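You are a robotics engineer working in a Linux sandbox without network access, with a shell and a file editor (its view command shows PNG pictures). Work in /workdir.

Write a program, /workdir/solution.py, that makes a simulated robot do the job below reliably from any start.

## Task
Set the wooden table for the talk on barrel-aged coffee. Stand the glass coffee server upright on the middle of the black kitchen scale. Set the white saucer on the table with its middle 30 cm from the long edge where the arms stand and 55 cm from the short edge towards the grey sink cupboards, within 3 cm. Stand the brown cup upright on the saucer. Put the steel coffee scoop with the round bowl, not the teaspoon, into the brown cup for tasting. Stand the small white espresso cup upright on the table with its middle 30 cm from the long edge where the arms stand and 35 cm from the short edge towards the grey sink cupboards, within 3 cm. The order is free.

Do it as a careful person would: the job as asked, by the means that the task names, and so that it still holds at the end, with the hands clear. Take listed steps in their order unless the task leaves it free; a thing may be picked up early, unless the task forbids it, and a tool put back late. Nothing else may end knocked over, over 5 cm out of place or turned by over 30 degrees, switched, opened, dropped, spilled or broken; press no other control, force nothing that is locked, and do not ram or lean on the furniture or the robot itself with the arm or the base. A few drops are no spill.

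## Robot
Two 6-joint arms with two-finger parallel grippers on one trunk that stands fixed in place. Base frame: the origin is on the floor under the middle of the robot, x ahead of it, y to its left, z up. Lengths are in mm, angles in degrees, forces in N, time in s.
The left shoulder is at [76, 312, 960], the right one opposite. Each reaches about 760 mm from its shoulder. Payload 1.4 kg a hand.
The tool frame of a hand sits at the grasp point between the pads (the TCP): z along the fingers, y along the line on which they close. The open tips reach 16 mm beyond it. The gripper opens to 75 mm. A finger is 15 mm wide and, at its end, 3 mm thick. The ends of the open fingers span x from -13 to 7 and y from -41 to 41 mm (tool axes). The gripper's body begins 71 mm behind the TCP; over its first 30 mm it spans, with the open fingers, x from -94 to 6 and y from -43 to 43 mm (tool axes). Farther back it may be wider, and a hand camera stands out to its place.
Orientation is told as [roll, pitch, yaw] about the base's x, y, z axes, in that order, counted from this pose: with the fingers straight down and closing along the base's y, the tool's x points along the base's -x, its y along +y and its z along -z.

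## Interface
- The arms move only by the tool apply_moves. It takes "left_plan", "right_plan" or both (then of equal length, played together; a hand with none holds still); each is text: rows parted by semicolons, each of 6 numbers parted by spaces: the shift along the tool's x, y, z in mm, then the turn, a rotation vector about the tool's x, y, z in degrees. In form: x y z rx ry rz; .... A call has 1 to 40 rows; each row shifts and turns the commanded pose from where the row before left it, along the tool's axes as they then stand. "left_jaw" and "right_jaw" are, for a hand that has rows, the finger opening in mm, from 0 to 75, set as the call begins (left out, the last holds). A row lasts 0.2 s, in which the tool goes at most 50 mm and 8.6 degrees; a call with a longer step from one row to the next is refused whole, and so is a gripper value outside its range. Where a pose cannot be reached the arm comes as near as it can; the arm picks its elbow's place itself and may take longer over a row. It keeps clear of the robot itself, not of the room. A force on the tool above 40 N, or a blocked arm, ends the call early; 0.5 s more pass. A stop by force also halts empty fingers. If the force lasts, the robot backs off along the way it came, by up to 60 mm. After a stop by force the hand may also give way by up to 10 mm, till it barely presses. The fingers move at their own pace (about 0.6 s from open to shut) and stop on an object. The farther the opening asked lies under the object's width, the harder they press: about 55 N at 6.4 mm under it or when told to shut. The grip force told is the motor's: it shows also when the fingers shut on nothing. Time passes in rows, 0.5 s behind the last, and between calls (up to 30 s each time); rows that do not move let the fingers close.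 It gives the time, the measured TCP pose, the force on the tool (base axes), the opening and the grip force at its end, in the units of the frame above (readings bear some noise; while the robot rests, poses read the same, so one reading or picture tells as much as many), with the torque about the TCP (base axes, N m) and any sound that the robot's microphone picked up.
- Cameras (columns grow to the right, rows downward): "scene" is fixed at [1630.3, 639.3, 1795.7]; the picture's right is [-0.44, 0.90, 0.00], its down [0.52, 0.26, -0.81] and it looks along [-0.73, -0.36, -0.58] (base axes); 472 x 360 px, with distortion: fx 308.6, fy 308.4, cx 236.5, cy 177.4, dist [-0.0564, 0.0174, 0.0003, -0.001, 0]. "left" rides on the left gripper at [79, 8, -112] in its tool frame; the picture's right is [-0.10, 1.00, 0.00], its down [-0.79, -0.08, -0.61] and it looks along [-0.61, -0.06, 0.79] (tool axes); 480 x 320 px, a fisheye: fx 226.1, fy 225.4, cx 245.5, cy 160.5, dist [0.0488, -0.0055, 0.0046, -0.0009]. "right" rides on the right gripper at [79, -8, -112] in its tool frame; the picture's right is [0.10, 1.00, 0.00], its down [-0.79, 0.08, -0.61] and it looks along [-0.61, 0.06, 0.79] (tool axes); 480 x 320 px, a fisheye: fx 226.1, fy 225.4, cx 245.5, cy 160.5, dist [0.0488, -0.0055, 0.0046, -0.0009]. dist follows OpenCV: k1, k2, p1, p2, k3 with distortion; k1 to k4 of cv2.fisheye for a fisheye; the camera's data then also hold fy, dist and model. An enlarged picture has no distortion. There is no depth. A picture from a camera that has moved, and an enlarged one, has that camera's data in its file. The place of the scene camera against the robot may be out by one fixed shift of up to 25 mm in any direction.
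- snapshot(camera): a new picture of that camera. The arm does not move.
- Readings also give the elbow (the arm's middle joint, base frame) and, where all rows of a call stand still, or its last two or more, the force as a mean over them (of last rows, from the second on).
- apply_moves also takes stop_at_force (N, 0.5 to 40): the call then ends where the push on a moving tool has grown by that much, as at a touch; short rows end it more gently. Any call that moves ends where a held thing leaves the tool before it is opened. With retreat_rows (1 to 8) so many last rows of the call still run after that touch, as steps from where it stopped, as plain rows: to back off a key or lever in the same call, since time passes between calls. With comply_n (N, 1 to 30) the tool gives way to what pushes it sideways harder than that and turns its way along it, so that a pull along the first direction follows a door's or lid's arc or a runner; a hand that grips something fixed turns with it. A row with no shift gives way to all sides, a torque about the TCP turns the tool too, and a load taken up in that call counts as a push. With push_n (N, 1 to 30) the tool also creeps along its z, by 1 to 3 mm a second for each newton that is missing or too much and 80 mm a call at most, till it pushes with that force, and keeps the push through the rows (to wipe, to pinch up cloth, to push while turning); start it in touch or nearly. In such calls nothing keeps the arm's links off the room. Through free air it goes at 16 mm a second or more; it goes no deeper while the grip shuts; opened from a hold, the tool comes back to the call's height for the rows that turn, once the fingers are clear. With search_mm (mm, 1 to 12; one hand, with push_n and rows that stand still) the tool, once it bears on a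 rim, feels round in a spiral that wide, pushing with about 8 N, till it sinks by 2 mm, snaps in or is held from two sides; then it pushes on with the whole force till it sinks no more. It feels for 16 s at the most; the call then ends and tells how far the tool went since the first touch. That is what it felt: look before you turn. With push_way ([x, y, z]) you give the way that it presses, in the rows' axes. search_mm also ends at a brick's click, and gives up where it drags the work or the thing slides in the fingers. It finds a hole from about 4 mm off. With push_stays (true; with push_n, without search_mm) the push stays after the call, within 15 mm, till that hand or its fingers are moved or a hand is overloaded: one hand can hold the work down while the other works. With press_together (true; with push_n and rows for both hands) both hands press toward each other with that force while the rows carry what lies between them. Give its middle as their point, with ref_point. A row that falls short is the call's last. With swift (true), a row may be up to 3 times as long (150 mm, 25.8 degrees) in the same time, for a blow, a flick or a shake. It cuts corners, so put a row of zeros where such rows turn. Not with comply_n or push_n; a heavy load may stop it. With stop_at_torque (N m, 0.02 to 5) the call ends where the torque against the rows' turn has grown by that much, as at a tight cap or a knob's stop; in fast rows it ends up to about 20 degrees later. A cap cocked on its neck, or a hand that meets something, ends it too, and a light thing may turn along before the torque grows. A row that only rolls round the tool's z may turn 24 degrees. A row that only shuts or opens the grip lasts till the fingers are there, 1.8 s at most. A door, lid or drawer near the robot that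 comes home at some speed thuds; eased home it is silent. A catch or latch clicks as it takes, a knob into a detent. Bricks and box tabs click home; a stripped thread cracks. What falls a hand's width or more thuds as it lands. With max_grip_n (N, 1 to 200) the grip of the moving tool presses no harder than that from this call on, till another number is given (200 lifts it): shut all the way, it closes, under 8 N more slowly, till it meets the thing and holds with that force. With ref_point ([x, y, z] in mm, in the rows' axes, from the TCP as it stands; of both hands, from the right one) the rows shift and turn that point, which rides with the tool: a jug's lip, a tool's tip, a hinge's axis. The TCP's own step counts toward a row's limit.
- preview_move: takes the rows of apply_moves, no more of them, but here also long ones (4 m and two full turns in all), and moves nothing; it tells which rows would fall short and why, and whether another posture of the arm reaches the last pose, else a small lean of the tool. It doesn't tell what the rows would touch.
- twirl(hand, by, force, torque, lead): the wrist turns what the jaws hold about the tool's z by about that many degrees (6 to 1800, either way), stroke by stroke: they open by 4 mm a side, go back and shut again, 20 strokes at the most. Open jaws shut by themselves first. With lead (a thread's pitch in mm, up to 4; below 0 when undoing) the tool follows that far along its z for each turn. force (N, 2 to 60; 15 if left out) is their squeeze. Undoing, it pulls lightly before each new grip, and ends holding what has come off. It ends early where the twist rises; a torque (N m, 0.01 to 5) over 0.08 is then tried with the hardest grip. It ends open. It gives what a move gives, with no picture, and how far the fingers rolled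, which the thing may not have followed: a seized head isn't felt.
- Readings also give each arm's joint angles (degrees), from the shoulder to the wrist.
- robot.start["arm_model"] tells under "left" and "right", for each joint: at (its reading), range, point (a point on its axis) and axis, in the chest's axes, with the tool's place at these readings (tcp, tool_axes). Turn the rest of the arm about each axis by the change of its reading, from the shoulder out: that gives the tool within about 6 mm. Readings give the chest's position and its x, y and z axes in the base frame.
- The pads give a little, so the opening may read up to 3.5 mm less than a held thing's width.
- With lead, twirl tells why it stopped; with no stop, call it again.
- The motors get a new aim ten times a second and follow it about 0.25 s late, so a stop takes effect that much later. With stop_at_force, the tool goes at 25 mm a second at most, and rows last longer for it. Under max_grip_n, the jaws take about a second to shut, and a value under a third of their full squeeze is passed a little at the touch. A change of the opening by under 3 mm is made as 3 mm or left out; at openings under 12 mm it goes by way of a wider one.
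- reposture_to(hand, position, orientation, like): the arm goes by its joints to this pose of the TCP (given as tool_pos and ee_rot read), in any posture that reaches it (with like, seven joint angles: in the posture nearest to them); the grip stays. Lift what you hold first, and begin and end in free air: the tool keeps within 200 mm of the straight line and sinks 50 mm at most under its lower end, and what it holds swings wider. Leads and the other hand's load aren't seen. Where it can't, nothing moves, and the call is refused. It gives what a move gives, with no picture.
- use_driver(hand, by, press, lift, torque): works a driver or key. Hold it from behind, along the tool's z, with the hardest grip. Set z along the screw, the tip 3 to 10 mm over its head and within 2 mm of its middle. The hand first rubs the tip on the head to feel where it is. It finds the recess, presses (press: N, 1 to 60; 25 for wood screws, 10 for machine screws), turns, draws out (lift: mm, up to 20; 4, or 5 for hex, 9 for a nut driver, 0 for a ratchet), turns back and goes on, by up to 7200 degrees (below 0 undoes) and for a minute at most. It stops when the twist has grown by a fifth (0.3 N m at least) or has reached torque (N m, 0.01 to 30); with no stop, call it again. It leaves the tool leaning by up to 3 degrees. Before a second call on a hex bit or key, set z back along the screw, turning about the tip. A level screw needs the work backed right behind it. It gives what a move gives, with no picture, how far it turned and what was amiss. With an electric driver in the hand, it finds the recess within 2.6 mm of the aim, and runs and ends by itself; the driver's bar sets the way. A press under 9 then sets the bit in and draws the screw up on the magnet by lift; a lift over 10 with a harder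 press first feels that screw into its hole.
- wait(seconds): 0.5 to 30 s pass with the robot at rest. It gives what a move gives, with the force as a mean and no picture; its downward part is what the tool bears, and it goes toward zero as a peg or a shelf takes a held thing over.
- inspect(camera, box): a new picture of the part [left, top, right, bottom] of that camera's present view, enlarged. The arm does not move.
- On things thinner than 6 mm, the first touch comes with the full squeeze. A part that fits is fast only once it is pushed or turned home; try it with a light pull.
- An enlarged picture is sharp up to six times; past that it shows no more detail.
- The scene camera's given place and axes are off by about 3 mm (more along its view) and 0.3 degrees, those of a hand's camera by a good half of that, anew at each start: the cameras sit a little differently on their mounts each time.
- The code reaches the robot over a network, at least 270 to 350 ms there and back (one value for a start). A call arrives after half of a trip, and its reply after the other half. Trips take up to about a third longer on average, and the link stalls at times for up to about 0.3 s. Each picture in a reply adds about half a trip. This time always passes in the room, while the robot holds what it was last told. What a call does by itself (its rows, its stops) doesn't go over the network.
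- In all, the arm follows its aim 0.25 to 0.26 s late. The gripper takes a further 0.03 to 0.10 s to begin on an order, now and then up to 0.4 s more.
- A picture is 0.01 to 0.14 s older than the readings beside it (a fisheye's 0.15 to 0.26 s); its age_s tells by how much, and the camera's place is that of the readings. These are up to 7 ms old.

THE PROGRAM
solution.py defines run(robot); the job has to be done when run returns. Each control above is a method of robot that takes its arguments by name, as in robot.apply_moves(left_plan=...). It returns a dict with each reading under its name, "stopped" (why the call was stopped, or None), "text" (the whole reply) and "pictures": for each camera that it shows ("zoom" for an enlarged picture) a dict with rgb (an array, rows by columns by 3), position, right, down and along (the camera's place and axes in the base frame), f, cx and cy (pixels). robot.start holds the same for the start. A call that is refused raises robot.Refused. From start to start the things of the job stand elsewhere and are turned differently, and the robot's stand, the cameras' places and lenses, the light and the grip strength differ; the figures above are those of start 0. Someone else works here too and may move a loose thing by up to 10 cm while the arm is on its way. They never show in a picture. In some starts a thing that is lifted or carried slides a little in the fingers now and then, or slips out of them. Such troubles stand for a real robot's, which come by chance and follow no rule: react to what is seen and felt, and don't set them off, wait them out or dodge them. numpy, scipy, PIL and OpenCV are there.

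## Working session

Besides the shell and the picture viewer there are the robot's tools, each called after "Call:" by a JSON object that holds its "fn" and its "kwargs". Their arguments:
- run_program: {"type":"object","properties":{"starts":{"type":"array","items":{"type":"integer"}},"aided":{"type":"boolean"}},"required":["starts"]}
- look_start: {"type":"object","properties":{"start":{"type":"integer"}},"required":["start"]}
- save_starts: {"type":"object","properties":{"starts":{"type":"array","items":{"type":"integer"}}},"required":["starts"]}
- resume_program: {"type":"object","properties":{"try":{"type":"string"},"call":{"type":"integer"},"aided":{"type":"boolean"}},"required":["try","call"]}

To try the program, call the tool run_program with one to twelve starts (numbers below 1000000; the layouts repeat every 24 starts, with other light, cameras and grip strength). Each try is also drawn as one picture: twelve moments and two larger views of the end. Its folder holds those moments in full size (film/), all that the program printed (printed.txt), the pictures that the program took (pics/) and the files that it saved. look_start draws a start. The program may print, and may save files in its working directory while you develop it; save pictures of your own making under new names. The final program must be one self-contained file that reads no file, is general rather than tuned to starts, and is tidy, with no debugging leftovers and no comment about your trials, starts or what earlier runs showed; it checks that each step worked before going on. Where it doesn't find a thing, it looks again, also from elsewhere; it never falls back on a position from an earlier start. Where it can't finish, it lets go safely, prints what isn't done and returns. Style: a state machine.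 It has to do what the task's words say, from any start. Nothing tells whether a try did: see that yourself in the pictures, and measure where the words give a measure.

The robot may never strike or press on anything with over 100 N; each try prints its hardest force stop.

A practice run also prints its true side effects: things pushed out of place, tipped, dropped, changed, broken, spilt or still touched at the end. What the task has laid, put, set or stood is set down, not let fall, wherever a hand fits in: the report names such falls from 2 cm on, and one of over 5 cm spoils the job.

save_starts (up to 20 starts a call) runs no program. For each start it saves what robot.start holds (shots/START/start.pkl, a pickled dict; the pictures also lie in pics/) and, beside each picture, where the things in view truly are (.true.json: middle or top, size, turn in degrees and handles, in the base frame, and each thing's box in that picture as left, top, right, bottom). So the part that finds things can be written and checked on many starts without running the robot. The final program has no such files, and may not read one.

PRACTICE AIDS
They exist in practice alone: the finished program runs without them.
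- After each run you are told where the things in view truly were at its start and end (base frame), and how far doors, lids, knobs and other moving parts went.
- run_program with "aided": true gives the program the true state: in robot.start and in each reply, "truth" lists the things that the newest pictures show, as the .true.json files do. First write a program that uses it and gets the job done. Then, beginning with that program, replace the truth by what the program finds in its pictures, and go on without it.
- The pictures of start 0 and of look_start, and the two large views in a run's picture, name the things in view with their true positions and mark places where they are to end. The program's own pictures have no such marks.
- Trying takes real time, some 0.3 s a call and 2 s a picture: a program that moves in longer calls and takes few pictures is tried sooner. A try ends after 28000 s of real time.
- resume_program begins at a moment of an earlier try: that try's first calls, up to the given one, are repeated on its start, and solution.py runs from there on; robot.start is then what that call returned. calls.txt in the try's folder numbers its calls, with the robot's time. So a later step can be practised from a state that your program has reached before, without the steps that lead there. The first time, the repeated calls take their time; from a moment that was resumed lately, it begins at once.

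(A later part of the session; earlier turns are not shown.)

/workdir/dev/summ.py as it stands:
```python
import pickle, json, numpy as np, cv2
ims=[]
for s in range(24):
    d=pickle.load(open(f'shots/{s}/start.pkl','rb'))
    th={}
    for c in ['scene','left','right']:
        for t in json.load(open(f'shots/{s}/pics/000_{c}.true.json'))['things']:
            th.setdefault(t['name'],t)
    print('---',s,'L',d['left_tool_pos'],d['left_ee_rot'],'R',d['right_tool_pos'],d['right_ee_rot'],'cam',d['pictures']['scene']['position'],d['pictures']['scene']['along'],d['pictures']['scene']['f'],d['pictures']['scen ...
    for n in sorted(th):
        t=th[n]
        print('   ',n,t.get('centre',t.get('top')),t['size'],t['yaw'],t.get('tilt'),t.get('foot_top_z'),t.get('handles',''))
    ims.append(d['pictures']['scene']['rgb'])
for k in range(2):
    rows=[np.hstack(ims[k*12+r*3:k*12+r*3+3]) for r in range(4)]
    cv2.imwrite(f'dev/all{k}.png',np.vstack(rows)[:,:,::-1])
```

```bash
cd /workdir; sed -i "s/t\['size'\],t\['yaw'\]/t.get('size'),t.get('yaw')/g" dev/summ.py; python3 dev/summ.py; cat shots/1/pics/000_scene.true.json
```

```text
--- 0 L [237.3, 460.5, 1033.2] [-0.3, 0.0, 0.3] R [379.5, -407.1, 884.4] [0.3, -0.3, 0.5] cam [1630.3  639.3 1795.7] [-0.73   -0.3584 -0.5819] 308.6 (360, 472, 3) [-0.1, 0.0, 960.1]
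    coffee cup [384.0, 213.0, 929.0] [125.0, 99.0, 59.0] -113.0 0 [900.0, 959.0] [[406.0, 266.0, 934.0]]
    coffee scoop [392.0, 571.0, 912.0] [147.0, 40.0, 25.0] -85.0 1 [898.0, 925.0] 
    coffee server [457.0, 378.0, 960.0] [147.0, 124.0, 119.0] 91.0 0 [900.0, 1019.0] [[458.0, 312.0, 970.0]]
    espresso cup [467.0, 3.0, 922.0] [93.0, 73.0, 44.0] 54.0 0 [900.0, 944.0] [[442.0, -31.0, 925.0]]
    kitchen scale [620.0, 556.0, 909.0] [170.0, 220.0, 18.0] -90.0 0 [900.0, 918.0] 
    kitchen scale pan [638.0, 556.0, 918.0] [146.0, 140.0] -90.0 None None 
    saucer [687.0, 304.0, 910.0] [150.0, 148.0, 20.0] -152.0 0 [900.0, 920.0] 
    server lid [457.0, 389.0, 1017.0] [79.0, 79.0, 22.0] 91.0 0 [1006.0, 1028.0] 
    tasting table [800.0, 325.0, 900.0] [1165.0, 960.0] -90.0 None None 
--- 1 L [307.5, 297.8, 884.8] [-0.4, -0.5, -0.6] R [292.6, -376.2, 884.0] [0.3, -0.2, 0.4] cam [1393.9 -875.4 1885.8] [-0.5025  0.3384 -0.7956] 256.2 (360, 472, 3) [0.1, -0.1, 960.0]
    coffee cup [397.0, -186.0, 929.0] [125.0, 99.0, 59.0] -96.0 0 [900.0, 959.0] [[404.0, -129.0, 934.0]]
    coffee scoop [437.0, 299.0, 912.0] [147.0, 40.0, 25.0] 77.0 1 [898.0, 925.0] 
    coffee server [442.0, 1.0, 960.0] [147.0, 124.0, 119.0] -90.0 0 [900.0, 1019.0] [[442.0, 67.0, 970.0]]
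    espresso cup [432.0, -486.0, 922.0] [93.0, 73.0, 44.0] -56.0 0 [900.0, 944.0] [[408.0, -451.0, 925.0]]
    kitchen scale [612.0, 170.0, 909.0] [170.0, 220.0, 18.0] -90.0 0 [900.0, 918.0] 
    kitchen scale pan [630.0, 170.0, 918.0] [146.0, 140.0] -90.0 None None 
    kitchen scale tare button [526.0, 115.0, 919.0] None None None None [[526.0, 115.0, 921.0]]
    saucer [649.0, -47.0, 910.0] [150.0, 148.0, 20.0] -43.0 0 [900.0, 920.0] 
    server lid [442.0, -10.0, 1017.0] [79.0, 79.0, 22.0] -90.0 0 [1006.0, 1028.0] 
    tasting table [850.0, -125.0, 900.0] [1165.0, 960.0] -90.0 None None 
--- 2 L [183.1, 533.0, 1032.7] [0.6, 0.3, 0.2] R [237.4, -463.9, 1035.0] [-0.8, -0.2, -0.2] cam [1054.9 -727.2 1854.7] [-0.2853  0.5497 -0.7851] 291.9 (360, 472, 3) [0.1, -0.1, 960.0]
    coffee cup [368.0, 149.0, 929.0] [125.0, 99.0, 59.0] 64.0 0 [900.0, 959.0] [[343.0, 98.0, 934.0]]
    coffee scoop [423.0, 648.0, 912.0] [147.0, 40.0, 25.0] 124.0 1 [898.0, 925.0] 
    coffee server [387.0, 324.0, 960.0] [147.0, 124.0, 119.0] -2.0 0 [900.0, 1019.0] [[321.0, 327.0, 970.0]]
    espresso cup [509.0, -73.0, 922.0] [93.0, 73.0, 44.0] -95.0 0 [900.0, 944.0] [[512.0, -31.0, 925.0]]
    kitchen scale pan [638.0, 484.0, 918.0] [146.0, 140.0] -90.0 None None 
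    kitchen scale tare button [534.0, 429.0, 919.0] None None None None [[534.0, 429.0, 921.0]]
    saucer [680.0, 216.0, 910.0] [150.0, 148.0, 20.0] -156.0 0 [900.0, 920.0] 
    server lid [398.0, 324.0, 1017.0] [79.0, 79.0, 22.0] -2.0 0 [1006.0, 1028.0] 
    tasting table [800.0, 225.0, 900.0] [1165.0, 960.0] -90.0 None None 
--- 3 L [307.5, 299.4, 884.5] [0.4, -0.4, -0.6] R [305.2, -298.2, 884.0] [0.3, 0.1, 0.5] cam [1371.9 -668.1 1902.3] [-0.4579  0.3469 -0.8185] 265.3 (360, 472, 3) [-0.0, 0.1, 960.1]
    coffee cup [462.0, -67.0, 929.0] [125.0, 99.0, 59.0] 170.0 0 [900.0, 959.0] [[518.0, -78.0, 934.0]]
    coffee scoop [480.0, 297.0, 912.0] [147.0, 40.0, 25.0] -48.0 1 [898.0, 925.0] 
    coffee server [521.0, 87.0, 960.0] [147.0, 124.0, 119.0] 179.0 0 [900.0, 1019.0] [[587.0, 86.0, 970.0]]
    espresso cup [492.0, -367.0, 922.0] [93.0, 73.0, 44.0] -4.0 0 [900.0, 944.0] [[450.0, -364.0, 925.0]]
    kitchen scale [670.0, 305.0, 909.0] [170.0, 220.0, 18.0] -90.0 0 [900.0, 918.0] 
    kitchen scale pan [688.0, 305.0, 918.0] [146.0, 140.0] -90.0 None None 
    saucer [723.0, 7.0, 910.0] [150.0, 148.0, 20.0] -70.0 0 [900.0, 920.0] 
    server lid [510.0, 87.0, 1017.0] [79.0, 79.0, 22.0] 179.0 0 [1006.0, 1028.0] 
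    tasting table [850.0, 75.0, 900.0] [1165.0, 960.0] -90.0 None None 
--- 4 L [307.1, 298.1, 885.8] [-0.3, -0.4, -0.5] R [307.1, -302.3, 884.7] [-0.4, -0.4, 0.0] cam [1024.5 -982.6 1873.6] [-0.1871  0.5935 -0.7828] 311.8 (360, 472, 3) [0.1, 0.0, 960.2]
    coffee cup [435.0, -61.0, 929.0] [125.0, 99.0, 59.0] 157.0 0 [900.0, 959.0] [[487.0, -84.0, 934.0]]
    coffee scoop [404.0, 272.0, 912.0] [147.0, 40.0, 25.0] 117.0 1 [898.0, 925.0] 
    coffee server [416.0, 98.0, 960.0] [147.0, 124.0, 119.0] -4.0 0 [900.0, 1019.0] [[350.0, 103.0, 970.0]]
    espresso cup [506.0, -285.0, 922.0] [93.0, 73.0, 44.0] -19.0 0 [900.0, 944.0] [[466.0, -271.0, 925.0]]
    kitchen scale [626.0, 270.0, 909.0] [170.0, 220.0, 18.0] -90.0 0 [900.0, 918.0] 
    kitchen scale pan [644.0, 270.0, 918.0] [146.0, 140.0] -90.0 None None 
    saucer [667.0, 69.0, 910.0] [150.0, 148.0, 20.0] 8.0 0 [900.0, 920.0] 
    server lid [427.0, 97.0, 1017.0] [79.0, 79.0, 22.0] -4.0 0 [1006.0, 1028.0] 
    tasting table [850.0, -25.0, 900.0] [1165.0, 960.0] -90.0 None None 
--- 5 L [237.1, 462.9, 1034.4] [0.4, 0.0, 0.4] R [306.1, -299.3, 884.2] [0.3, -0.1, 0.2] cam [1921.8 -262.6 2150.9] [-0.6633  0.1382 -0.7355] 379.7 (360, 472, 3) [0.0, -0.0, 960.1]
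    coffee cup [409.0, -28.0, 929.0] [125.0, 99.0, 59.0] 11.0 0 [900.0, 959.0] [[353.0, -39.0, 934.0]]
    coffee scoop [400.0, 486.0, 912.0] [147.0, 40.0, 25.0] 47.0 1 [898.0, 925.0] 
    coffee server [449.0, 249.0, 960.0] [147.0, 124.0, 119.0] -139.0 0 [900.0, 1019.0] [[499.0, 293.0, 970.0]]
    espresso cup [510.0, -269.0, 922.0] [93.0, 73.0, 44.0] 86.0 0 [900.0, 944.0] [[507.0, -311.0, 925.0]]
    kitchen scale pan [688.0, 430.0, 918.0] [146.0, 140.0] -90.0 None None 
    saucer [707.0, 231.0, 910.0] [150.0, 148.0, 20.0] -16.0 0 [900.0, 920.0] 
    server lid [441.0, 242.0, 1017.0] [79.0, 79.0, 22.0] -138.0 0 [1006.0, 1028.0] 
    tasting table [850.0, 75.0, 900.0] [1165.0, 960.0] -90.0 None None 
--- 6 L [306.5, 300.8, 884.5] [0.3, -0.2, -0.3] R [306.2, -302.6, 884.4] [-0.4, -0.1, 0.0] cam [ 877.9  792.8 2112.2] [-0.0913 -0.4839 -0.8704] 384.3 (360, 472, 3) [-0.0, -0.1, 960.0]
    coffee cup [440.0, -91.0, 929.0] [125.0, 99.0, 59.0] -3.0 0 [900.0, 959.0] [[383.0, -88.0, 934.0]]
    coffee scoop [469.0, 379.0, 912.0] [147.0, 40.0, 25.0] 132.0 1 [898.0, 925.0] 
    coffee server [500.0, 119.0, 960.0] [147.0, 124.0, 119.0] -90.0 0 [900.0, 1019.0] [[500.0, 185.0, 970.0]]
    espresso cup [610.0, -315.0, 922.0] [93.0, 73.0, 44.0] 53.0 0 [900.0, 944.0] [[584.0, -348.0, 925.0]]
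    kitchen scale [670.0, 288.0, 909.0] [170.0, 220.0, 18.0] -90.0 0 [900.0, 918.0] 
    kitchen scale pan [688.0, 288.0, 918.0] [146.0, 140.0] -90.0 None None 
    saucer [711.0, -18.0, 910.0] [150.0, 148.0, 20.0] 23.0 0 [900.0, 920.0] 
    server lid [500.0, 108.0, 1017.0] [79.0, 79.0, 22.0] -90.0 0 [1006.0, 1028.0] 
    tasting table [850.0, 75.0, 900.0] [1165.0, 960.0] -90.0 None None 
--- 7 L [306.3, 302.8, 884.4] [0.5, -0.2, -0.1] R [305.7, -300.3, 884.3] [0.4, 0.0, -0.1] cam [ 106.5 -970.3 1709.1] [ 0.557   0.5429 -0.6284] 327.5 (360, 472, 3) [-0.0, 0.1, 959.9]
    coffee cup [526.0, -296.0, 929.0] [125.0, 99.0, 59.0] -5.0 0 [900.0, 959.0] [[469.0, -291.0, 934.0]]
    coffee scoop [443.0, 81.0, 912.0] [147.0, 40.0, 25.0] 58.0 1 [898.0, 925.0] 
    coffee server [525.0, -143.0, 960.0] [147.0, 124.0, 119.0] 1.0 0 [900.0, 1019.0] [[459.0, -144.0, 970.0]]
    espresso cup [538.0, -520.0, 922.0] [93.0, 73.0, 44.0] -104.0 0 [900.0, 944.0] [[549.0, -479.0, 925.0]]
    kitchen scale pan [738.0, 89.0, 918.0] [146.0, 140.0] -90.0 None None 
    kitchen scale tare button [634.0, 34.0, 919.0] None None None None [[634.0, 34.0, 921.0]]
    saucer [827.0, -166.0, 910.0] [150.0, 148.0, 20.0] -78.0 0 [900.0, 920.0] 
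    server lid [536.0, -143.0, 1017.0] [79.0, 79.0, 22.0] 1.0 0 [1006.0, 1028.0] 
    tasting table [900.0, -175.0, 900.0] [1165.0, 960.0] -90.0 None None 
--- 8 L [306.4, 300.7, 884.5] [0.4, -0.2, -0.3] R [305.8, -300.2, 884.3] [0.3, -0.1, 0.0] cam [1251.1  553.7 2033.5] [-0.4027 -0.5613 -0.723 ] 341.0 (360, 472, 3) [0.0, 0.3, 960.0]
    coffee cup [424.0, -167.0, 929.0] [125.0, 99.0, 59.0] 138.0 0 [900.0, 959.0] [[466.0, -205.0, 934.0]]
    coffee scoop [379.0, 187.0, 912.0] [147.0, 40.0, 25.0] 92.0 1 [898.0, 925.0] 
    coffee server [461.0, -3.0, 960.0] [147.0, 124.0, 119.0] -3.0 0 [900.0, 1019.0] [[395.0, 0.0, 970.0]]
    espresso cup [415.0, -489.0, 922.0] [93.0, 73.0, 44.0] -74.0 0 [900.0, 944.0] [[404.0, -448.0, 925.0]]
    kitchen scale [598.0, 170.0, 909.0] [170.0, 220.0, 18.0] -90.0 0 [900.0, 918.0] 
    kitchen scale pan [616.0, 170.0, 918.0] [146.0, 140.0] -90.0 None None 
    kitchen scale tare button [512.0, 115.0, 919.0] None None None None [[512.0, 115.0, 921.0]]
    saucer [692.0, -104.0, 910.0] [150.0, 148.0, 20.0] 69.0 0 [900.0, 920.0] 
    server lid [472.0, -4.0, 1017.0] [79.0, 79.0, 22.0] -3.0 0 [1006.0, 1028.0] 
    tasting table [850.0, -125.0, 900.0] [1165.0, 960.0] -90.0 None None 
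--- 9 L [309.5, 300.7, 886.5] [0.5, -1.0, -0.3] R [305.6, -298.2, 884.1] [0.3, 0.0, 0.5] cam [1196.8 -831.  1959.5] [-0.3414  0.405  -0.8482] 264.1 (360, 472, 3) [-0.1, 0.0, 960.1]
    coffee cup [430.0, -96.0, 929.0] [125.0, 99.0, 59.0] -142.0 0 [900.0, 959.0] [[475.0, -61.0, 934.0]]
    coffee scoop [426.0, 283.0, 912.0] [147.0, 40.0, 25.0] 2.0 1 [898.0, 925.0] 
    coffee server [488.0, 115.0, 960.0] [147.0, 124.0, 119.0] -136.0 0 [900.0, 1019.0] [[535.0, 161.0, 970.0]]
    espresso cup [576.0, -259.0, 922.0] [93.0, 73.0, 44.0] -66.0 0 [900.0, 944.0] [[559.0, -221.0, 925.0]]
    kitchen scale [670.0, 315.0, 909.0] [170.0, 220.0, 18.0] -90.0 0 [900.0, 918.0] 
    kitchen scale pan [688.0, 315.0, 918.0] [146.0, 140.0] -90.0 None None 
    saucer [756.0, 116.0, 910.0] [150.0, 148.0, 20.0] -28.0 0 [900.0, 920.0] 
    server lid [480.0, 107.0, 1017.0] [79.0, 79.0, 22.0] -136.0 0 [1006.0, 1028.0] 
    tasting table [850.0, -25.0, 900.0] [1165.0, 960.0] -90.0 None None 
--- 10 L [306.0, 299.8, 884.7] [0.5, -0.1, -0.6] R [303.3, -299.1, 884.5] [0.3, 0.5, 0.2] cam [ 147.7  768.1 1884.2] [ 0.223  -0.5924 -0.7742] 318.8 (360, 472, 3) [-0.0, -0.2, 960.1]
    coffee cup [421.0, -132.0, 929.0] [125.0, 99.0, 59.0] -176.0 0 [900.0, 959.0] [[478.0, -128.0, 934.0]]
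    coffee scoop [425.0, 363.0, 912.0] [147.0, 40.0, 25.0] 64.0 1 [898.0, 925.0] 
    coffee server [426.0, 101.0, 960.0] [147.0, 124.0, 119.0] -90.0 0 [900.0, 1019.0] [[426.0, 167.0, 970.0]]
    espresso cup [500.0, -401.0, 922.0] [93.0, 73.0, 44.0] -91.0 0 [900.0, 944.0] [[501.0, -359.0, 925.0]]
    kitchen scale [596.0, 270.0, 909.0] [170.0, 220.0, 18.0] -90.0 0 [900.0, 918.0] 
    kitchen scale pan [614.0, 270.0, 918.0] [146.0, 140.0] -90.0 None None 
    saucer [729.0, 95.0, 910.0] [150.0, 148.0, 20.0] -93.0 0 [900.0, 920.0] 
    server lid [426.0, 90.0, 1017.0] [79.0, 79.0, 22.0] -90.0 0 [1006.0, 1028.0] 
    tasting table [850.0, -25.0, 900.0] [1165.0, 960.0] -90.0 None None 
--- 11 L [176.9, 529.9, 1032.2] [0.8, 0.3, 0.5] R [237.1, -463.4, 1034.6] [-0.6, -0.1, -0.1] cam [1293.1 -551.5 1904.3] [-0.4447  0.3881 -0.8073] 260.8 (360, 472, 3) [-0.2, 0.2, 960.0]
    coffee cup [402.0, 254.0, 929.0] [125.0, 99.0, 59.0] -107.0 0 [900.0, 959.0] [[419.0, 309.0, 934.0]]
    coffee scoop [384.0, 699.0, 912.0] [147.0, 40.0, 25.0] 33.0 1 [898.0, 925.0] 
    coffee server [381.0, 456.0, 960.0] [147.0, 124.0, 119.0] -44.0 0 [900.0, 1019.0] [[333.0, 501.0, 970.0]]
    espresso cup [352.0, -45.0, 922.0] [93.0, 73.0, 44.0] 135.0 0 [900.0, 944.0] [[381.0, -75.0, 925.0]]
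    kitchen scale pan [638.0, 596.0, 918.0] [146.0, 140.0] -90.0 None None 
    saucer [753.0, 339.0, 910.0] [150.0, 148.0, 20.0] 16.0 0 [900.0, 920.0] 
    server lid [389.0, 448.0, 1017.0] [79.0, 79.0, 22.0] -44.0 0 [1006.0, 1028.0] 
    tasting table [800.0, 225.0, 900.0] [1165.0, 960.0] -90.0 None None 
--- 12 L [234.3, 460.5, 1035.1] [-0.1, 0.6, 0.5] R [292.3, -377.4, 884.6] [-0.4, 0.0, 0.0] cam [ 651.5 -824.9 1857.8] [ 0.1117  0.6872 -0.7179] 316.6 (360, 472, 3) [-0.1, 0.1, 959.9]
    coffee cup [457.0, 13.0, 929.0] [125.0, 99.0, 59.0] 25.0 0 [900.0, 959.0] [[406.0, -11.0, 934.0]]
    coffee scoop [390.0, 478.0, 912.0] [147.0, 40.0, 25.0] -121.0 1 [898.0, 925.0] 
    coffee server [433.0, 293.0, 960.0] [147.0, 124.0, 119.0] 166.0 0 [900.0, 1019.0] [[497.0, 278.0, 970.0]]
    espresso cup [416.0, -203.0, 922.0] [93.0, 73.0, 44.0] -116.0 0 [900.0, 944.0] [[435.0, -166.0, 925.0]]
    kitchen scale [607.0, 470.0, 909.0] [170.0, 220.0, 18.0] -90.0 0 [900.0, 918.0] 
    kitchen scale pan [625.0, 470.0, 918.0] [146.0, 140.0] -90.0 None None 
    kitchen scale tare button [521.0, 415.0, 919.0] None None None None [[521.0, 415.0, 921.0]]
    saucer [647.0, 234.0, 910.0] [150.0, 148.0, 20.0] 137.0 0 [900.0, 920.0] 
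    server lid [422.0, 296.0, 1017.0] [79.0, 79.0, 22.0] 166.0 0 [1006.0, 1028.0] 
    tasting table [850.0, 175.0, 900.0] [1165.0, 960.0] -90.0 None None 
--- 13 L [309.3, 300.6, 886.7] [0.7, -1.1, -0.3] R [305.8, -300.1, 884.2] [0.4, 0.0, 0.0] cam [-162.   825.5 2223.4] [ 0.4164 -0.4268 -0.8028] 397.4 (360, 472, 3) [-0.1, -0.1, 960.0]
    coffee cup [440.0, 92.0, 929.0] [125.0, 99.0, 59.0] 72.0 0 [900.0, 959.0] [[422.0, 37.0, 934.0]]
    coffee scoop [403.0, 510.0, 912.0] [147.0, 40.0, 25.0] 137.0 1 [898.0, 925.0] 
    coffee server [496.0, 257.0, 960.0] [147.0, 124.0, 119.0] 14.0 0 [900.0, 1019.0] [[432.0, 242.0, 970.0]]
    espresso cup [638.0, -149.0, 922.0] [93.0, 73.0, 44.0] -125.0 0 [900.0, 944.0] [[662.0, -115.0, 925.0]]
    kitchen scale [704.0, 470.0, 909.0] [170.0, 220.0, 18.0] -90.0 0 [900.0, 918.0] 
    kitchen scale pan [722.0, 470.0, 918.0] [146.0, 140.0] -90.0 None None 
    kitchen scale tare button [618.0, 415.0, 919.0] None None None None [[618.0, 415.0, 921.0]]
    saucer [726.0, 275.0, 910.0] [150.0, 148.0, 20.0] 179.0 0 [900.0, 920.0] 
    server lid [507.0, 260.0, 1017.0] [79.0, 79.0, 22.0] 14.0 0 [1006.0, 1028.0] 
    tasting table [850.0, 175.0, 900.0] [1165.0, 960.0] -90.0 None None 
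--- 14 L [305.7, 300.0, 885.1] [0.4, -0.1, -0.5] R [305.6, -298.5, 884.3] [0.2, 0.0, 0.5] cam [1098.2  659.  2071.4] [-0.2216 -0.5353 -0.8151] 377.0 (360, 472, 3) [0.1, -0.1, 960.1]
    coffee cup [531.0, -97.0, 929.0] [125.0, 99.0, 59.0] 10.0 0 [900.0, 959.0] [[475.0, -107.0, 934.0]]
    coffee scoop [455.0, 288.0, 912.0] [147.0, 40.0, 25.0] -101.0 1 [898.0, 925.0] 
    coffee server [493.0, 76.0, 960.0] [147.0, 124.0, 119.0] -147.0 0 [900.0, 1019.0] [[549.0, 111.0, 970.0]]
    espresso cup [516.0, -232.0, 922.0] [93.0, 73.0, 44.0] 86.0 0 [900.0, 944.0] [[514.0, -274.0, 925.0]]
    kitchen scale [720.0, 259.0, 909.0] [170.0, 220.0, 18.0] -90.0 0 [900.0, 918.0] 
    kitchen scale pan [738.0, 259.0, 918.0] [146.0, 140.0] -90.0 None None 
    saucer [783.0, -17.0, 910.0] [150.0, 148.0, 20.0] 96.0 0 [900.0, 920.0] 
    server lid [484.0, 70.0, 1017.0] [79.0, 79.0, 22.0] -147.0 0 [1006.0, 1028.0] 
    tasting table [900.0, -75.0, 900.0] [1165.0, 960.0] -90.0 None None 
--- 15 L [303.5, 302.5, 1032.6] [0.2, 0.6, 0.0] R [237.0, -462.8, 1034.8] [-0.5, -0.1, -0.3] cam [ 661.2 1098.2 1908.2] [-0.0279 -0.6767 -0.7357] 352.8 (360, 472, 3) [0.0, 0.1, 960.1]
    coffee cup [391.0, 53.0, 929.0] [125.0, 99.0, 59.0] 139.0 0 [900.0, 959.0] [[434.0, 16.0, 934.0]]
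    coffee scoop [371.0, 502.0, 912.0] [147.0, 40.0, 25.0] -120.0 1 [898.0, 925.0] 
    coffee server [370.0, 268.0, 960.0] [147.0, 124.0, 119.0] -29.0 0 [900.0, 1019.0] [[313.0, 300.0, 970.0]]
    espresso cup [362.0, -257.0, 922.0] [93.0, 73.0, 44.0] 108.0 0 [900.0, 944.0] [[375.0, -297.0, 925.0]]
    kitchen scale [592.0, 420.0, 909.0] [170.0, 220.0, 18.0] -90.0 0 [900.0, 918.0] 
    kitchen scale pan [610.0, 420.0, 918.0] [146.0, 140.0] -90.0 None None 
    kitchen scale tare button [506.0, 365.0, 919.0] None None None None [[506.0, 365.0, 921.0]]
    saucer [683.0, 179.0, 910.0] [150.0, 148.0, 20.0] 0.0 0 [900.0, 920.0] 
    server lid [380.0, 263.0, 1017.0] [79.0, 79.0, 22.0] -29.0 0 [1006.0, 1028.0] 
    tasting table [800.0, 125.0, 900.0] [1165.0, 960.0] -90.0 None None 
--- 16 L [305.6, 300.2, 885.0] [0.4, -0.1, -0.6] R [293.0, -376.4, 884.2] [0.2, -0.3, 0.5] cam [1128.7 -952.1 1872.1] [-0.2919  0.5227 -0.8009] 289.5 (360, 472, 3) [-0.1, -0.1, 960.0]
    coffee cup [401.0, -181.0, 929.0] [125.0, 99.0, 59.0] -78.0 0 [900.0, 959.0] [[389.0, -126.0, 934.0]]
    coffee scoop [411.0, 189.0, 912.0] [147.0, 40.0, 25.0] -141.0 1 [898.0, 925.0] 
    coffee server [451.0, -11.0, 960.0] [147.0, 124.0, 119.0] 170.0 0 [900.0, 1019.0] [[516.0, -23.0, 970.0]]
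    espresso cup [551.0, -317.0, 922.0] [93.0, 73.0, 44.0] -46.0 0 [900.0, 944.0] [[522.0, -286.0, 925.0]]
    kitchen scale [670.0, 186.0, 909.0] [170.0, 220.0, 18.0] -90.0 0 [900.0, 918.0] 
    kitchen scale pan [688.0, 186.0, 918.0] [146.0, 140.0] -90.0 None None 
    kitchen scale tare button [584.0, 131.0, 919.0] None None None None [[584.0, 131.0, 921.0]]
    saucer [750.0, -55.0, 910.0] [150.0, 148.0, 20.0] 16.0 0 [900.0, 920.0] 
    server lid [440.0, -9.0, 1017.0] [79.0, 79.0, 22.0] 170.0 0 [1006.0, 1028.0] 
    tasting table [850.0, -25.0, 900.0] [1165.0, 960.0] -90.0 None None 
--- 17 L [162.9, 540.6, 1033.0] [0.6, 0.4, 0.2] R [236.7, -463.1, 1034.7] [-0.6, 0.0, -0.4] cam [1661.1  445.2 1822.7] [-0.7335 -0.2847 -0.6172] 321.8 (360, 472, 3) [0.1, 0.1, 960.1]
    coffee cup [395.0, 207.0, 929.0] [125.0, 99.0, 59.0] -69.0 0 [900.0, 959.0] [[375.0, 261.0, 934.0]]
    coffee scoop [390.0, 576.0, 912.0] [147.0, 40.0, 25.0] 46.0 1 [898.0, 925.0] 
    coffee server [450.0, 421.0, 960.0] [147.0, 124.0, 119.0] -90.0 0 [900.0, 1019.0] [[450.0, 487.0, 970.0]]
    espresso cup [345.0, 4.0, 922.0] [93.0, 73.0, 44.0] -74.0 0 [900.0, 944.0] [[334.0, 45.0, 925.0]]
    kitchen scale pan [638.0, 590.0, 918.0] [146.0, 140.0] -90.0 None None 
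    saucer [746.0, 347.0, 910.0] [150.0, 148.0, 20.0] 37.0 0 [900.0, 920.0] 
    server lid [450.0, 410.0, 1017.0] [79.0, 79.0, 22.0] -90.0 0 [1006.0, 1028.0] 
    tasting table [800.0, 225.0, 900.0] [1165.0, 960.0] -90.0 None None 
--- 18 L [187.8, 530.5, 1034.1] [1.0, 0.1, 0.2] R [235.3, -460.4, 1034.1] [0.3, 0.5, -0.3] cam [1369.6 -286.8 2024.3] [-0.4673  0.1492 -0.8714] 259.3 (360, 472, 3) [0.3, -0.1, 960.1]
    coffee cup [390.0, 151.0, 929.0] [125.0, 99.0, 59.0] -31.0 0 [900.0, 959.0] [[341.0, 180.0, 934.0]]
    coffee scoop [458.0, 625.0, 912.0] [147.0, 40.0, 25.0] 83.0 1 [898.0, 925.0] 
    coffee server [446.0, 307.0, 960.0] [147.0, 124.0, 119.0] 175.0 0 [900.0, 1019.0] [[512.0, 301.0, 970.0]]
    espresso cup [349.0, -153.0, 922.0] [93.0, 73.0, 44.0] 23.0 0 [900.0, 944.0] [[310.0, -169.0, 925.0]]
    kitchen scale pan [638.0, 485.0, 918.0] [146.0, 140.0] -90.0 None None 
    kitchen scale tare button [534.0, 430.0, 919.0] None None None None [[534.0, 430.0, 921.0]]
    saucer [703.0, 217.0, 910.0] [150.0, 148.0, 20.0] 108.0 0 [900.0, 920.0] 
    server lid [435.0, 308.0, 1017.0] [79.0, 79.0, 22.0] 175.0 0 [1006.0, 1028.0] 
    tasting table [800.0, 225.0, 900.0] [1165.0, 960.0] -90.0 None None 
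--- 19 L [305.5, 299.8, 1032.7] [0.3, 0.1, -0.5] R [236.8, -462.8, 1034.2] [-0.4, 0.1, -0.3] cam [  627.5 -1132.9  1756.4] [ 0.114   0.743  -0.6595] 311.8 (360, 472, 3) [-0.2, -0.0, 960.1]
    coffee cup [434.0, -248.0, 929.0] [125.0, 99.0, 59.0] -100.0 0 [900.0, 959.0] [[444.0, -192.0, 934.0]]
    coffee scoop [444.0, 193.0, 912.0] [147.0, 40.0, 25.0] 71.0 1 [898.0, 925.0] 
    coffee server [421.0, -20.0, 960.0] [147.0, 124.0, 119.0] 88.0 0 [900.0, 1019.0] [[418.0, -86.0, 970.0]]
    espresso cup [544.0, -407.0, 922.0] [93.0, 73.0, 44.0] -80.0 0 [900.0, 944.0] [[537.0, -366.0, 925.0]]
    kitchen scale [620.0, 163.0, 909.0] [170.0, 220.0, 18.0] -90.0 0 [900.0, 918.0] 
    kitchen scale pan [638.0, 163.0, 918.0] [146.0, 140.0] -90.0 None None 
    saucer [685.0, -143.0, 910.0] [150.0, 148.0, 20.0] -11.0 0 [900.0, 920.0] 
    server lid [421.0, -9.0, 1017.0] [79.0, 79.0, 22.0] 88.0 0 [1006.0, 1028.0] 
    tasting table [800.0, -75.0, 900.0] [1165.0, 960.0] -90.0 None None 
--- 20 L [306.6, 299.6, 884.7] [0.3, -0.3, -0.6] R [292.9, -377.8, 884.7] [-0.4, -0.2, 0.7] cam [1492.   610.1 1964.7] [-0.5842 -0.4858 -0.6502] 321.4 (360, 472, 3) [-0.0, -0.0, 960.0]
    coffee cup [482.0, 20.0, 929.0] [125.0, 99.0, 59.0] 137.0 0 [900.0, 959.0] [[523.0, -18.0, 934.0]]
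    coffee scoop [463.0, 453.0, 912.0] [147.0, 40.0, 25.0] -52.0 1 [898.0, 925.0] 
    coffee server [500.0, 254.0, 960.0] [147.0, 124.0, 119.0] -90.0 0 [900.0, 1019.0] [[500.0, 320.0, 970.0]]
    espresso cup [425.0, -219.0, 922.0] [93.0, 73.0, 44.0] -160.0 0 [900.0, 944.0] [[465.0, -204.0, 925.0]]
    kitchen scale [670.0, 423.0, 909.0] [170.0, 220.0, 18.0] -90.0 0 [900.0, 918.0] 
    kitchen scale pan [688.0, 423.0, 918.0] [146.0, 140.0] -90.0 None None 
    saucer [665.0, 181.0, 910.0] [150.0, 148.0, 20.0] 92.0 0 [900.0, 920.0] 
    server lid [500.0, 243.0, 1017.0] [79.0, 79.0, 22.0] -90.0 0 [1006.0, 1028.0] 
    tasting table [850.0, 75.0, 900.0] [1165.0, 960.0] -90.0 None None 
--- 21 L [289.9, 376.1, 889.0] [-0.1, 0.6, -0.5] R [306.8, -301.1, 884.5] [-0.6, -0.3, 0.6] cam [1534.4 -258.8 2027.1] [-0.5097  0.1659 -0.8442] 270.4 (360, 472, 3) [0.0, 0.2, 960.0]
    coffee cup [431.0, -16.0, 929.0] [125.0, 99.0, 59.0] -121.0 0 [900.0, 959.0] [[460.0, 33.0, 934.0]]
    coffee scoop [408.0, 431.0, 912.0] [147.0, 40.0, 25.0] 122.0 1 [898.0, 925.0] 
    coffee server [410.0, 188.0, 960.0] [147.0, 124.0, 119.0] 71.0 0 [900.0, 1019.0] [[389.0, 125.0, 970.0]]
    espresso cup [555.0, -222.0, 922.0] [93.0, 73.0, 44.0] -137.0 0 [900.0, 944.0] [[586.0, -194.0, 925.0]]
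    kitchen scale [643.0, 370.0, 909.0] [170.0, 220.0, 18.0] -90.0 0 [900.0, 918.0] 
    kitchen scale pan [661.0, 370.0, 918.0] [146.0, 140.0] -90.0 None None 
    saucer [694.0, 102.0, 910.0] [150.0, 148.0, 20.0] -40.0 0 [900.0, 920.0] 
    server lid [414.0, 198.0, 1017.0] [79.0, 79.0, 22.0] 71.0 0 [1006.0, 1028.0] 
    tasting table [850.0, 75.0, 900.0] [1165.0, 960.0] -90.0 None None 
--- 22 L [289.2, 375.6, 886.4] [-0.5, 0.4, -0.3] R [306.2, -299.1, 884.4] [0.4, -0.2, 0.2] cam [1035.7 -867.3 1888.5] [-0.2053  0.5703 -0.7953] 305.6 (360, 472, 3) [-0.0, -0.0, 960.1]
    coffee cup [461.0, -7.0, 929.0] [125.0, 99.0, 59.0] 138.0 0 [900.0, 959.0] [[503.0, -45.0, 934.0]]
    coffee scoop [404.0, 435.0, 912.0] [147.0, 40.0, 25.0] -101.0 1 [898.0, 925.0] 
    coffee server [408.0, 186.0, 960.0] [147.0, 124.0, 119.0] 8.0 0 [900.0, 1019.0] [[343.0, 177.0, 970.0]]
    espresso cup [551.0, -166.0, 922.0] [93.0, 73.0, 44.0] -30.0 0 [900.0, 944.0] [[514.0, -145.0, 925.0]]
    kitchen scale [670.0, 398.0, 909.0] [170.0, 220.0, 18.0] -90.0 0 [900.0, 918.0] 
    kitchen scale pan [688.0, 398.0, 918.0] [146.0, 140.0] -90.0 None None 
    saucer [669.0, 159.0, 910.0] [150.0, 148.0, 20.0] -9.0 0 [900.0, 920.0] 
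    server lid [419.0, 187.0, 1017.0] [79.0, 79.0, 22.0] 8.0 0 [1006.0, 1028.0] 
    tasting table [850.0, 75.0, 900.0] [1165.0, 960.0] -90.0 None None 
--- 23 L [308.3, 299.6, 1033.0] [0.3, -0.7, -0.5] R [237.0, -462.4, 1034.4] [-0.4, 0.0, -0.3] cam [ 667.3 -866.  2127.5] [ 0.0082  0.4189 -0.908 ] 349.6 (360, 472, 3) [0.1, 0.1, 960.1]
    coffee cup [373.0, -258.0, 929.0] [125.0, 99.0, 59.0] 163.0 0 [900.0, 959.0] [[427.0, -274.0, 934.0]]
    coffee scoop [411.0, 105.0, 912.0] [147.0, 40.0, 25.0] -35.0 1 [898.0, 925.0] 
    coffee server [436.0, -80.0, 960.0] [147.0, 124.0, 119.0] 100.0 0 [900.0, 1019.0] [[448.0, -145.0, 970.0]]
    espresso cup [561.0, -452.0, 922.0] [93.0, 73.0, 44.0] 159.0 0 [900.0, 944.0] [[600.0, -468.0, 925.0]]
    kitchen scale [620.0, 111.0, 909.0] [170.0, 220.0, 18.0] -90.0 0 [900.0, 918.0] 
    kitchen scale pan [638.0, 111.0, 918.0] [146.0, 140.0] -90.0 None None 
    saucer [659.0, -65.0, 910.0] [150.0, 148.0, 20.0] -2.0 0 [900.0, 920.0] 
    server lid [434.0, -69.0, 1017.0] [79.0, 79.0, 22.0] 101.0 0 [1006.0, 1028.0] 
    tasting table [800.0, -125.0, 900.0] [1165.0, 960.0] -90.0 None None 
{"time_s": 0.0, "things": [{"name": "coffee server", "centre": [442.0, 1.0, 960.0], "size": [147.0, 124.0, 119.0], "yaw": -90.0, "tilt": 0, "foot_top_z": [900.0, 1019.0], "handles": [[442.0, 67.0, 970.0]], "box": [259, 87, 281, 113]}, {"name": "kitchen scale pan", "top": [630.0, 170.0, 918.0], "size": [146.0, 140.0], "yaw": -90.0}, {"name": "saucer", "centre": [649.0, -47.0, 910.0], "size": [150.0, 148.0, 20.0], "yaw": -43.0, "tilt": 0, "foot_top_z": [900.0, 920.0], "box": [273, 117, 301, 136]}, {"name": "tasting table", "top": [850.0, -125.0, 900.0], "size": [1165.0, 960.0], "yaw": -90.0}, {"name": "coffee cup", "centre": [397.0, -186.0, 929.0], "size":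 [125.0, 99.0, 59.0], "yaw": -96.0, "tilt": 0, "foot_top_z": [900.0, 959.0], "handles": [[404.0, -129.0, 934.0]], "box": [230, 101, 250, 117]}, {"name": "espresso cup", "centre": [432.0, -486.0, 922.0], "size": [93.0, 73.0, 44.0], "yaw": -56.0, "tilt": 0, "foot_top_z": [900.0, 944.0], "handles": [[408.0, -451.0, 925.0]], "box": [190, 127, 204, 140]}, {"name": "coffee scoop", "centre": [437.0, 299.0, 912.0], "size": [147.0, 40.0, 25.0], "yaw": 77.0, "tilt": 1, "foot_top_z": [898.0, 925.0], "box": [295, 87, 316, 94]}, {"name": "kitchen scale tare button", "centre": [526.0, 115.0, 919.0], "handles": [[526.0, 115.0, 921.0]], "moves": "slides", "axis": [0.0, 0.0, -1.0], "now": -0.0, "shut_open": [0.0, 2.0]}, {"name": "kitchen scale", "centre": [612.0, 170.0, 909.0], "size": [170.0, 220.0, 18.0], "yaw": -90.0, "tilt": 0, "foot_top_z": [900.0, 918.0], "box": [289, 97, 333, 125]}, {"name": "server lid", "centre": [442.0, -10.0, 1017.0], "size": [79.0, 79.0, 22.0], "yaw": -90.0, "tilt": 0, "foot_top_z": [1006.0, 1028.0], "box": [264, 87, 278, 96]}]}
```

View /workdir/dev/all0.png

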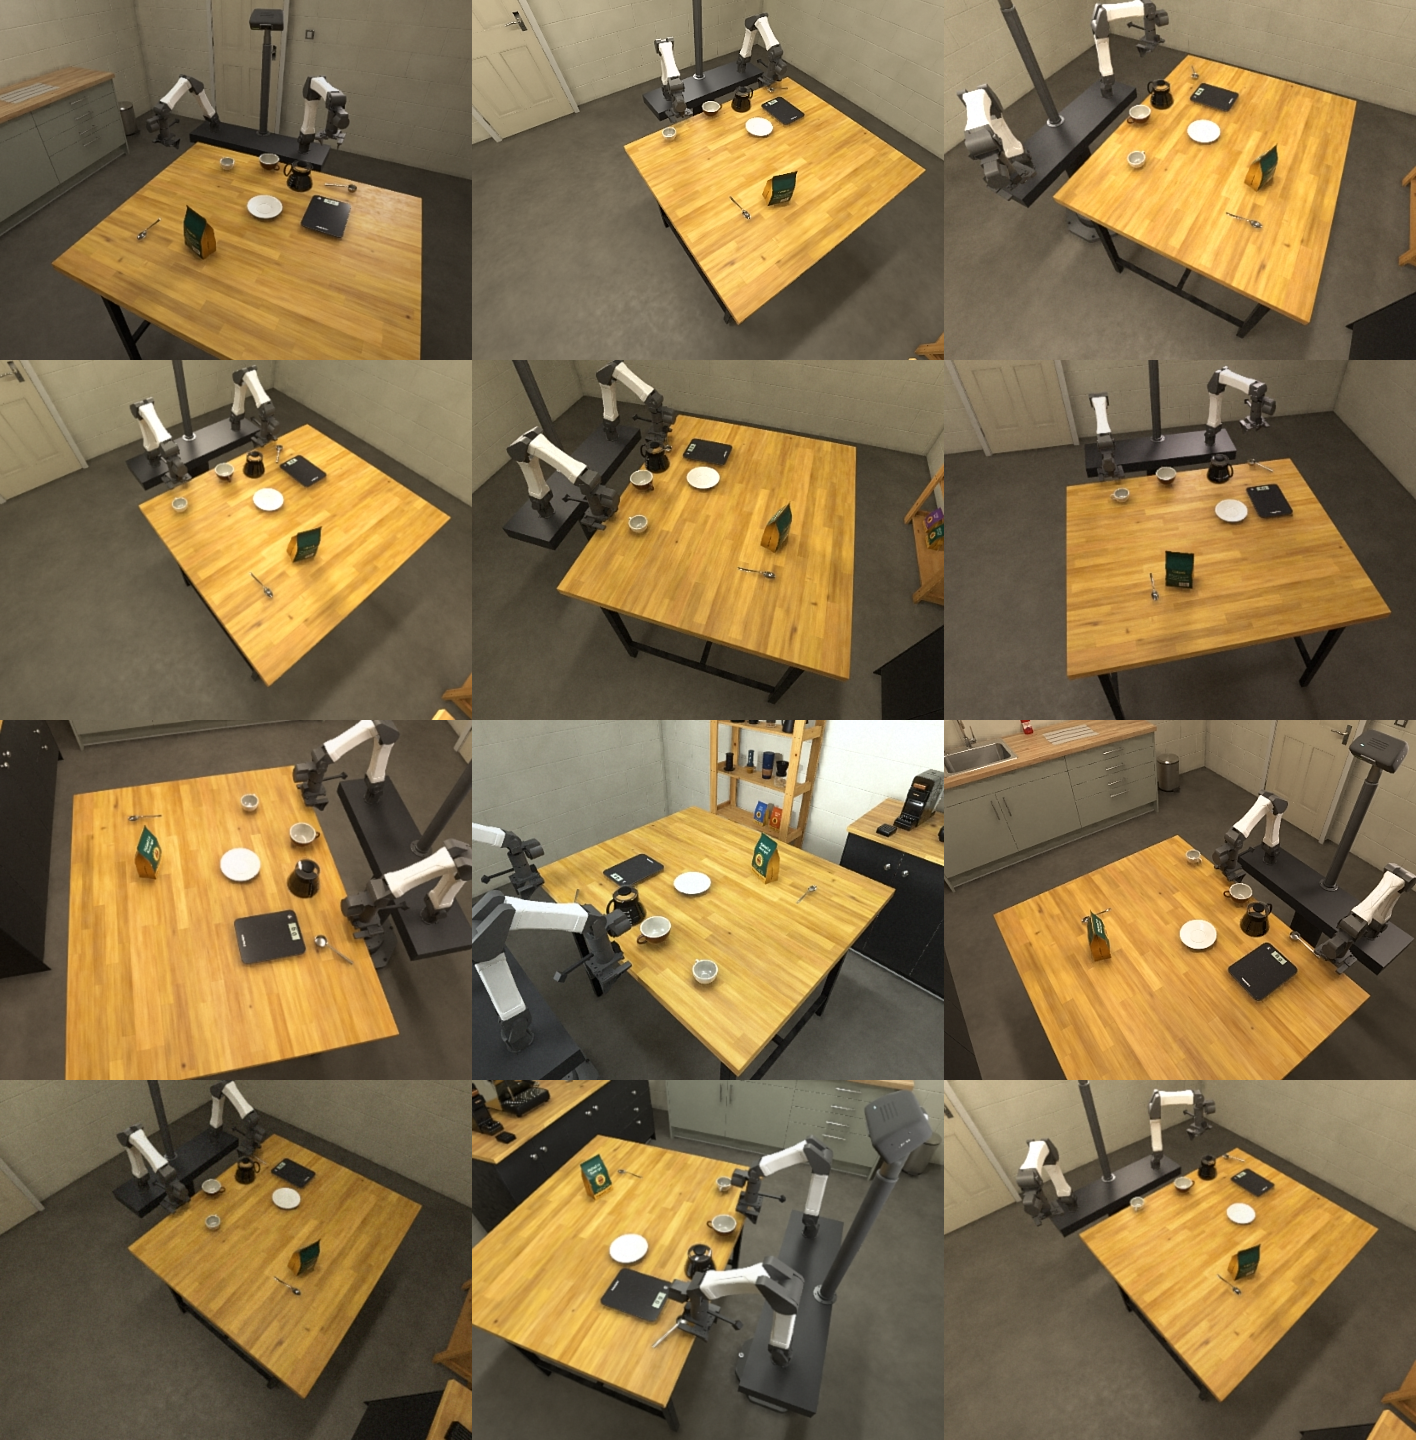

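View /workdir/dev/all1.png

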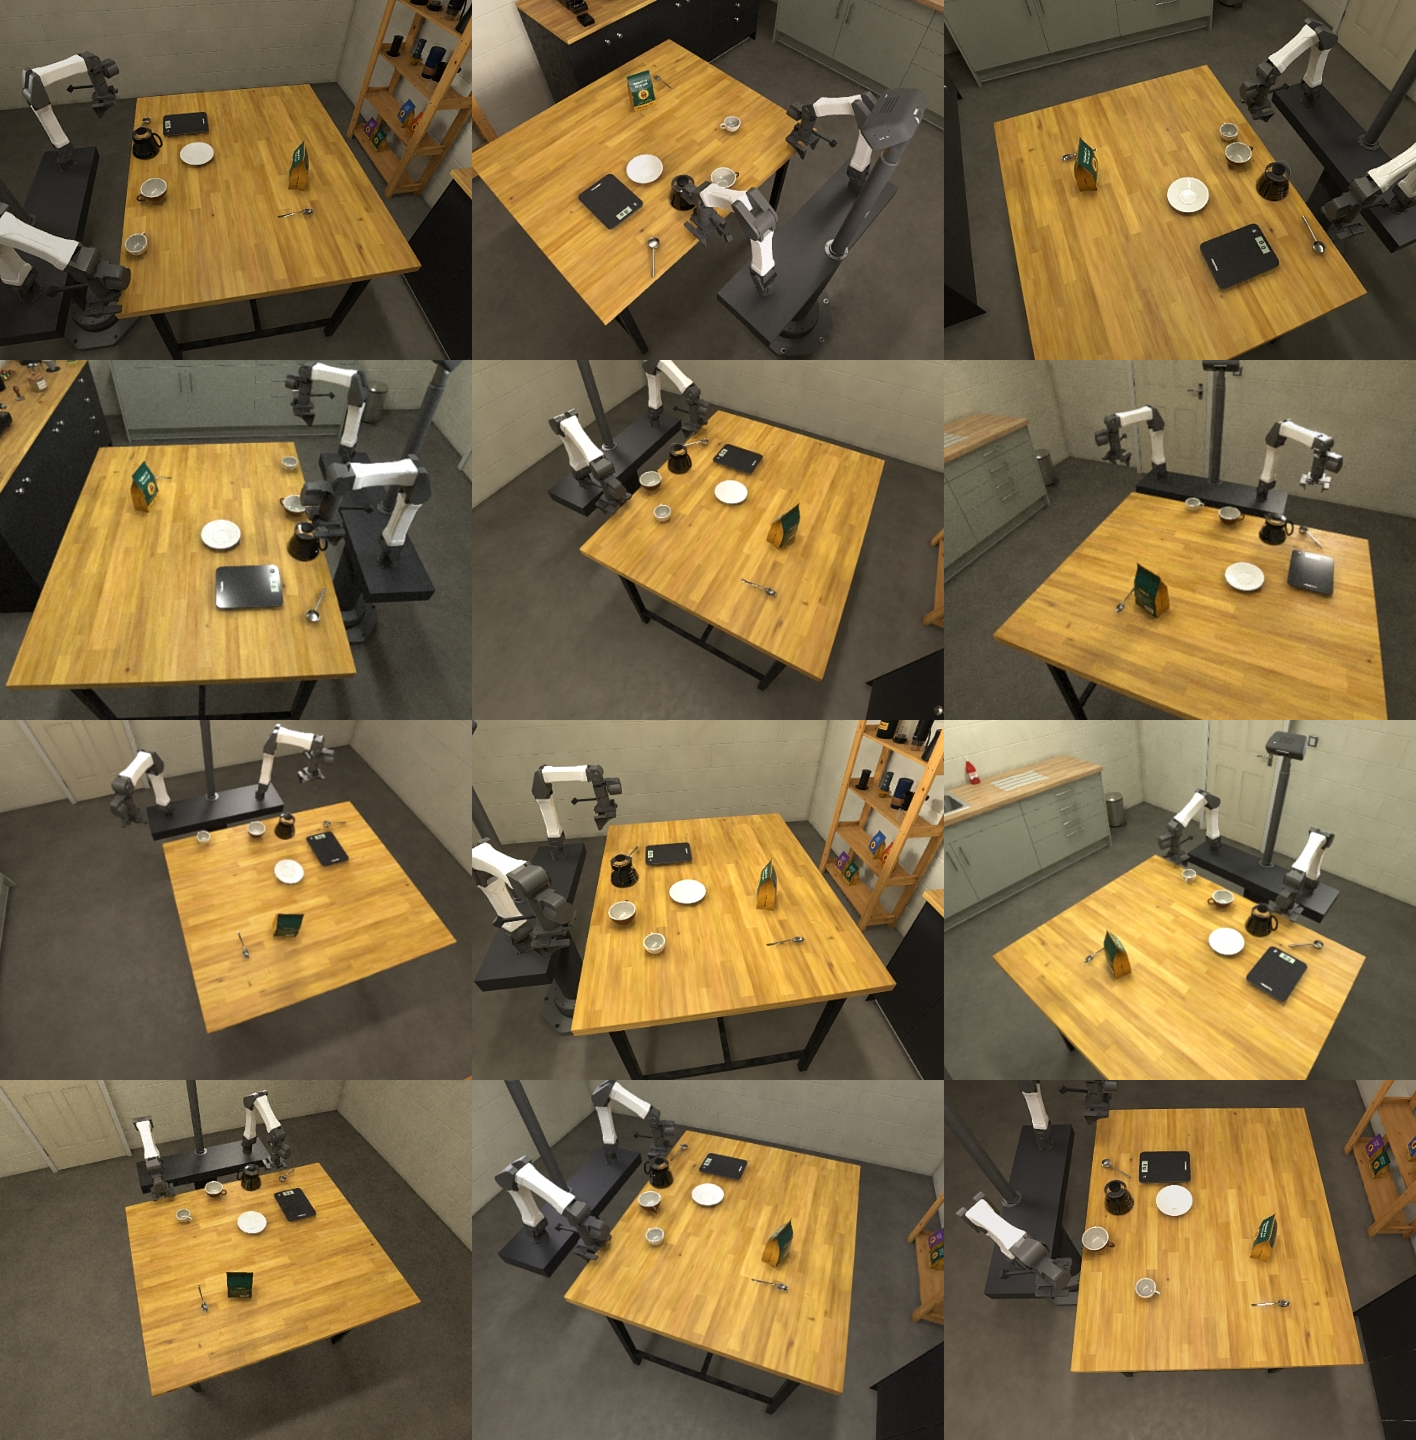

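```bash
cd /workdir; cat > solution.py <<'E'
import numpy as np, pickle
def run(robot):
    s=robot.start
    print(s.keys())
    tr=s['truth']
    print(tr)
    th=tr['things'] if isinstance(tr,dict) and 'things' in tr else tr
    import json
    out={}
    items = th if isinstance(th,list) else sum([v if isinstance(v,list) else v['things'] for v in th.values()],[])
    cam=s['pictures']['scene']
    seen=set()
    for t in items:
        if t['name'] in ('coffee server','coffee cup','espresso cup','coffee scoop','saucer','kitchen scale') and t['name'] not in seen:
            seen.add(t['name'])
            d=np.array(t['centre'])-cam['position']
            u=cam['cx']+cam['f']*(d@cam['right'])/(d@cam['along']); v=cam['cy']+cam['f']*(d@cam['down'])/(d@cam['along'])
            r=robot.inspect(camera='scene',box=[int(u-39),int(v-30),int(u+39),int(v+30)])
            z=r['pictures']['zoom']
            print(t['name'],r['text'],{k:(v if k!='rgb' else v.shape) for k,v in z.items()})
E
```

```text
(no output)
```

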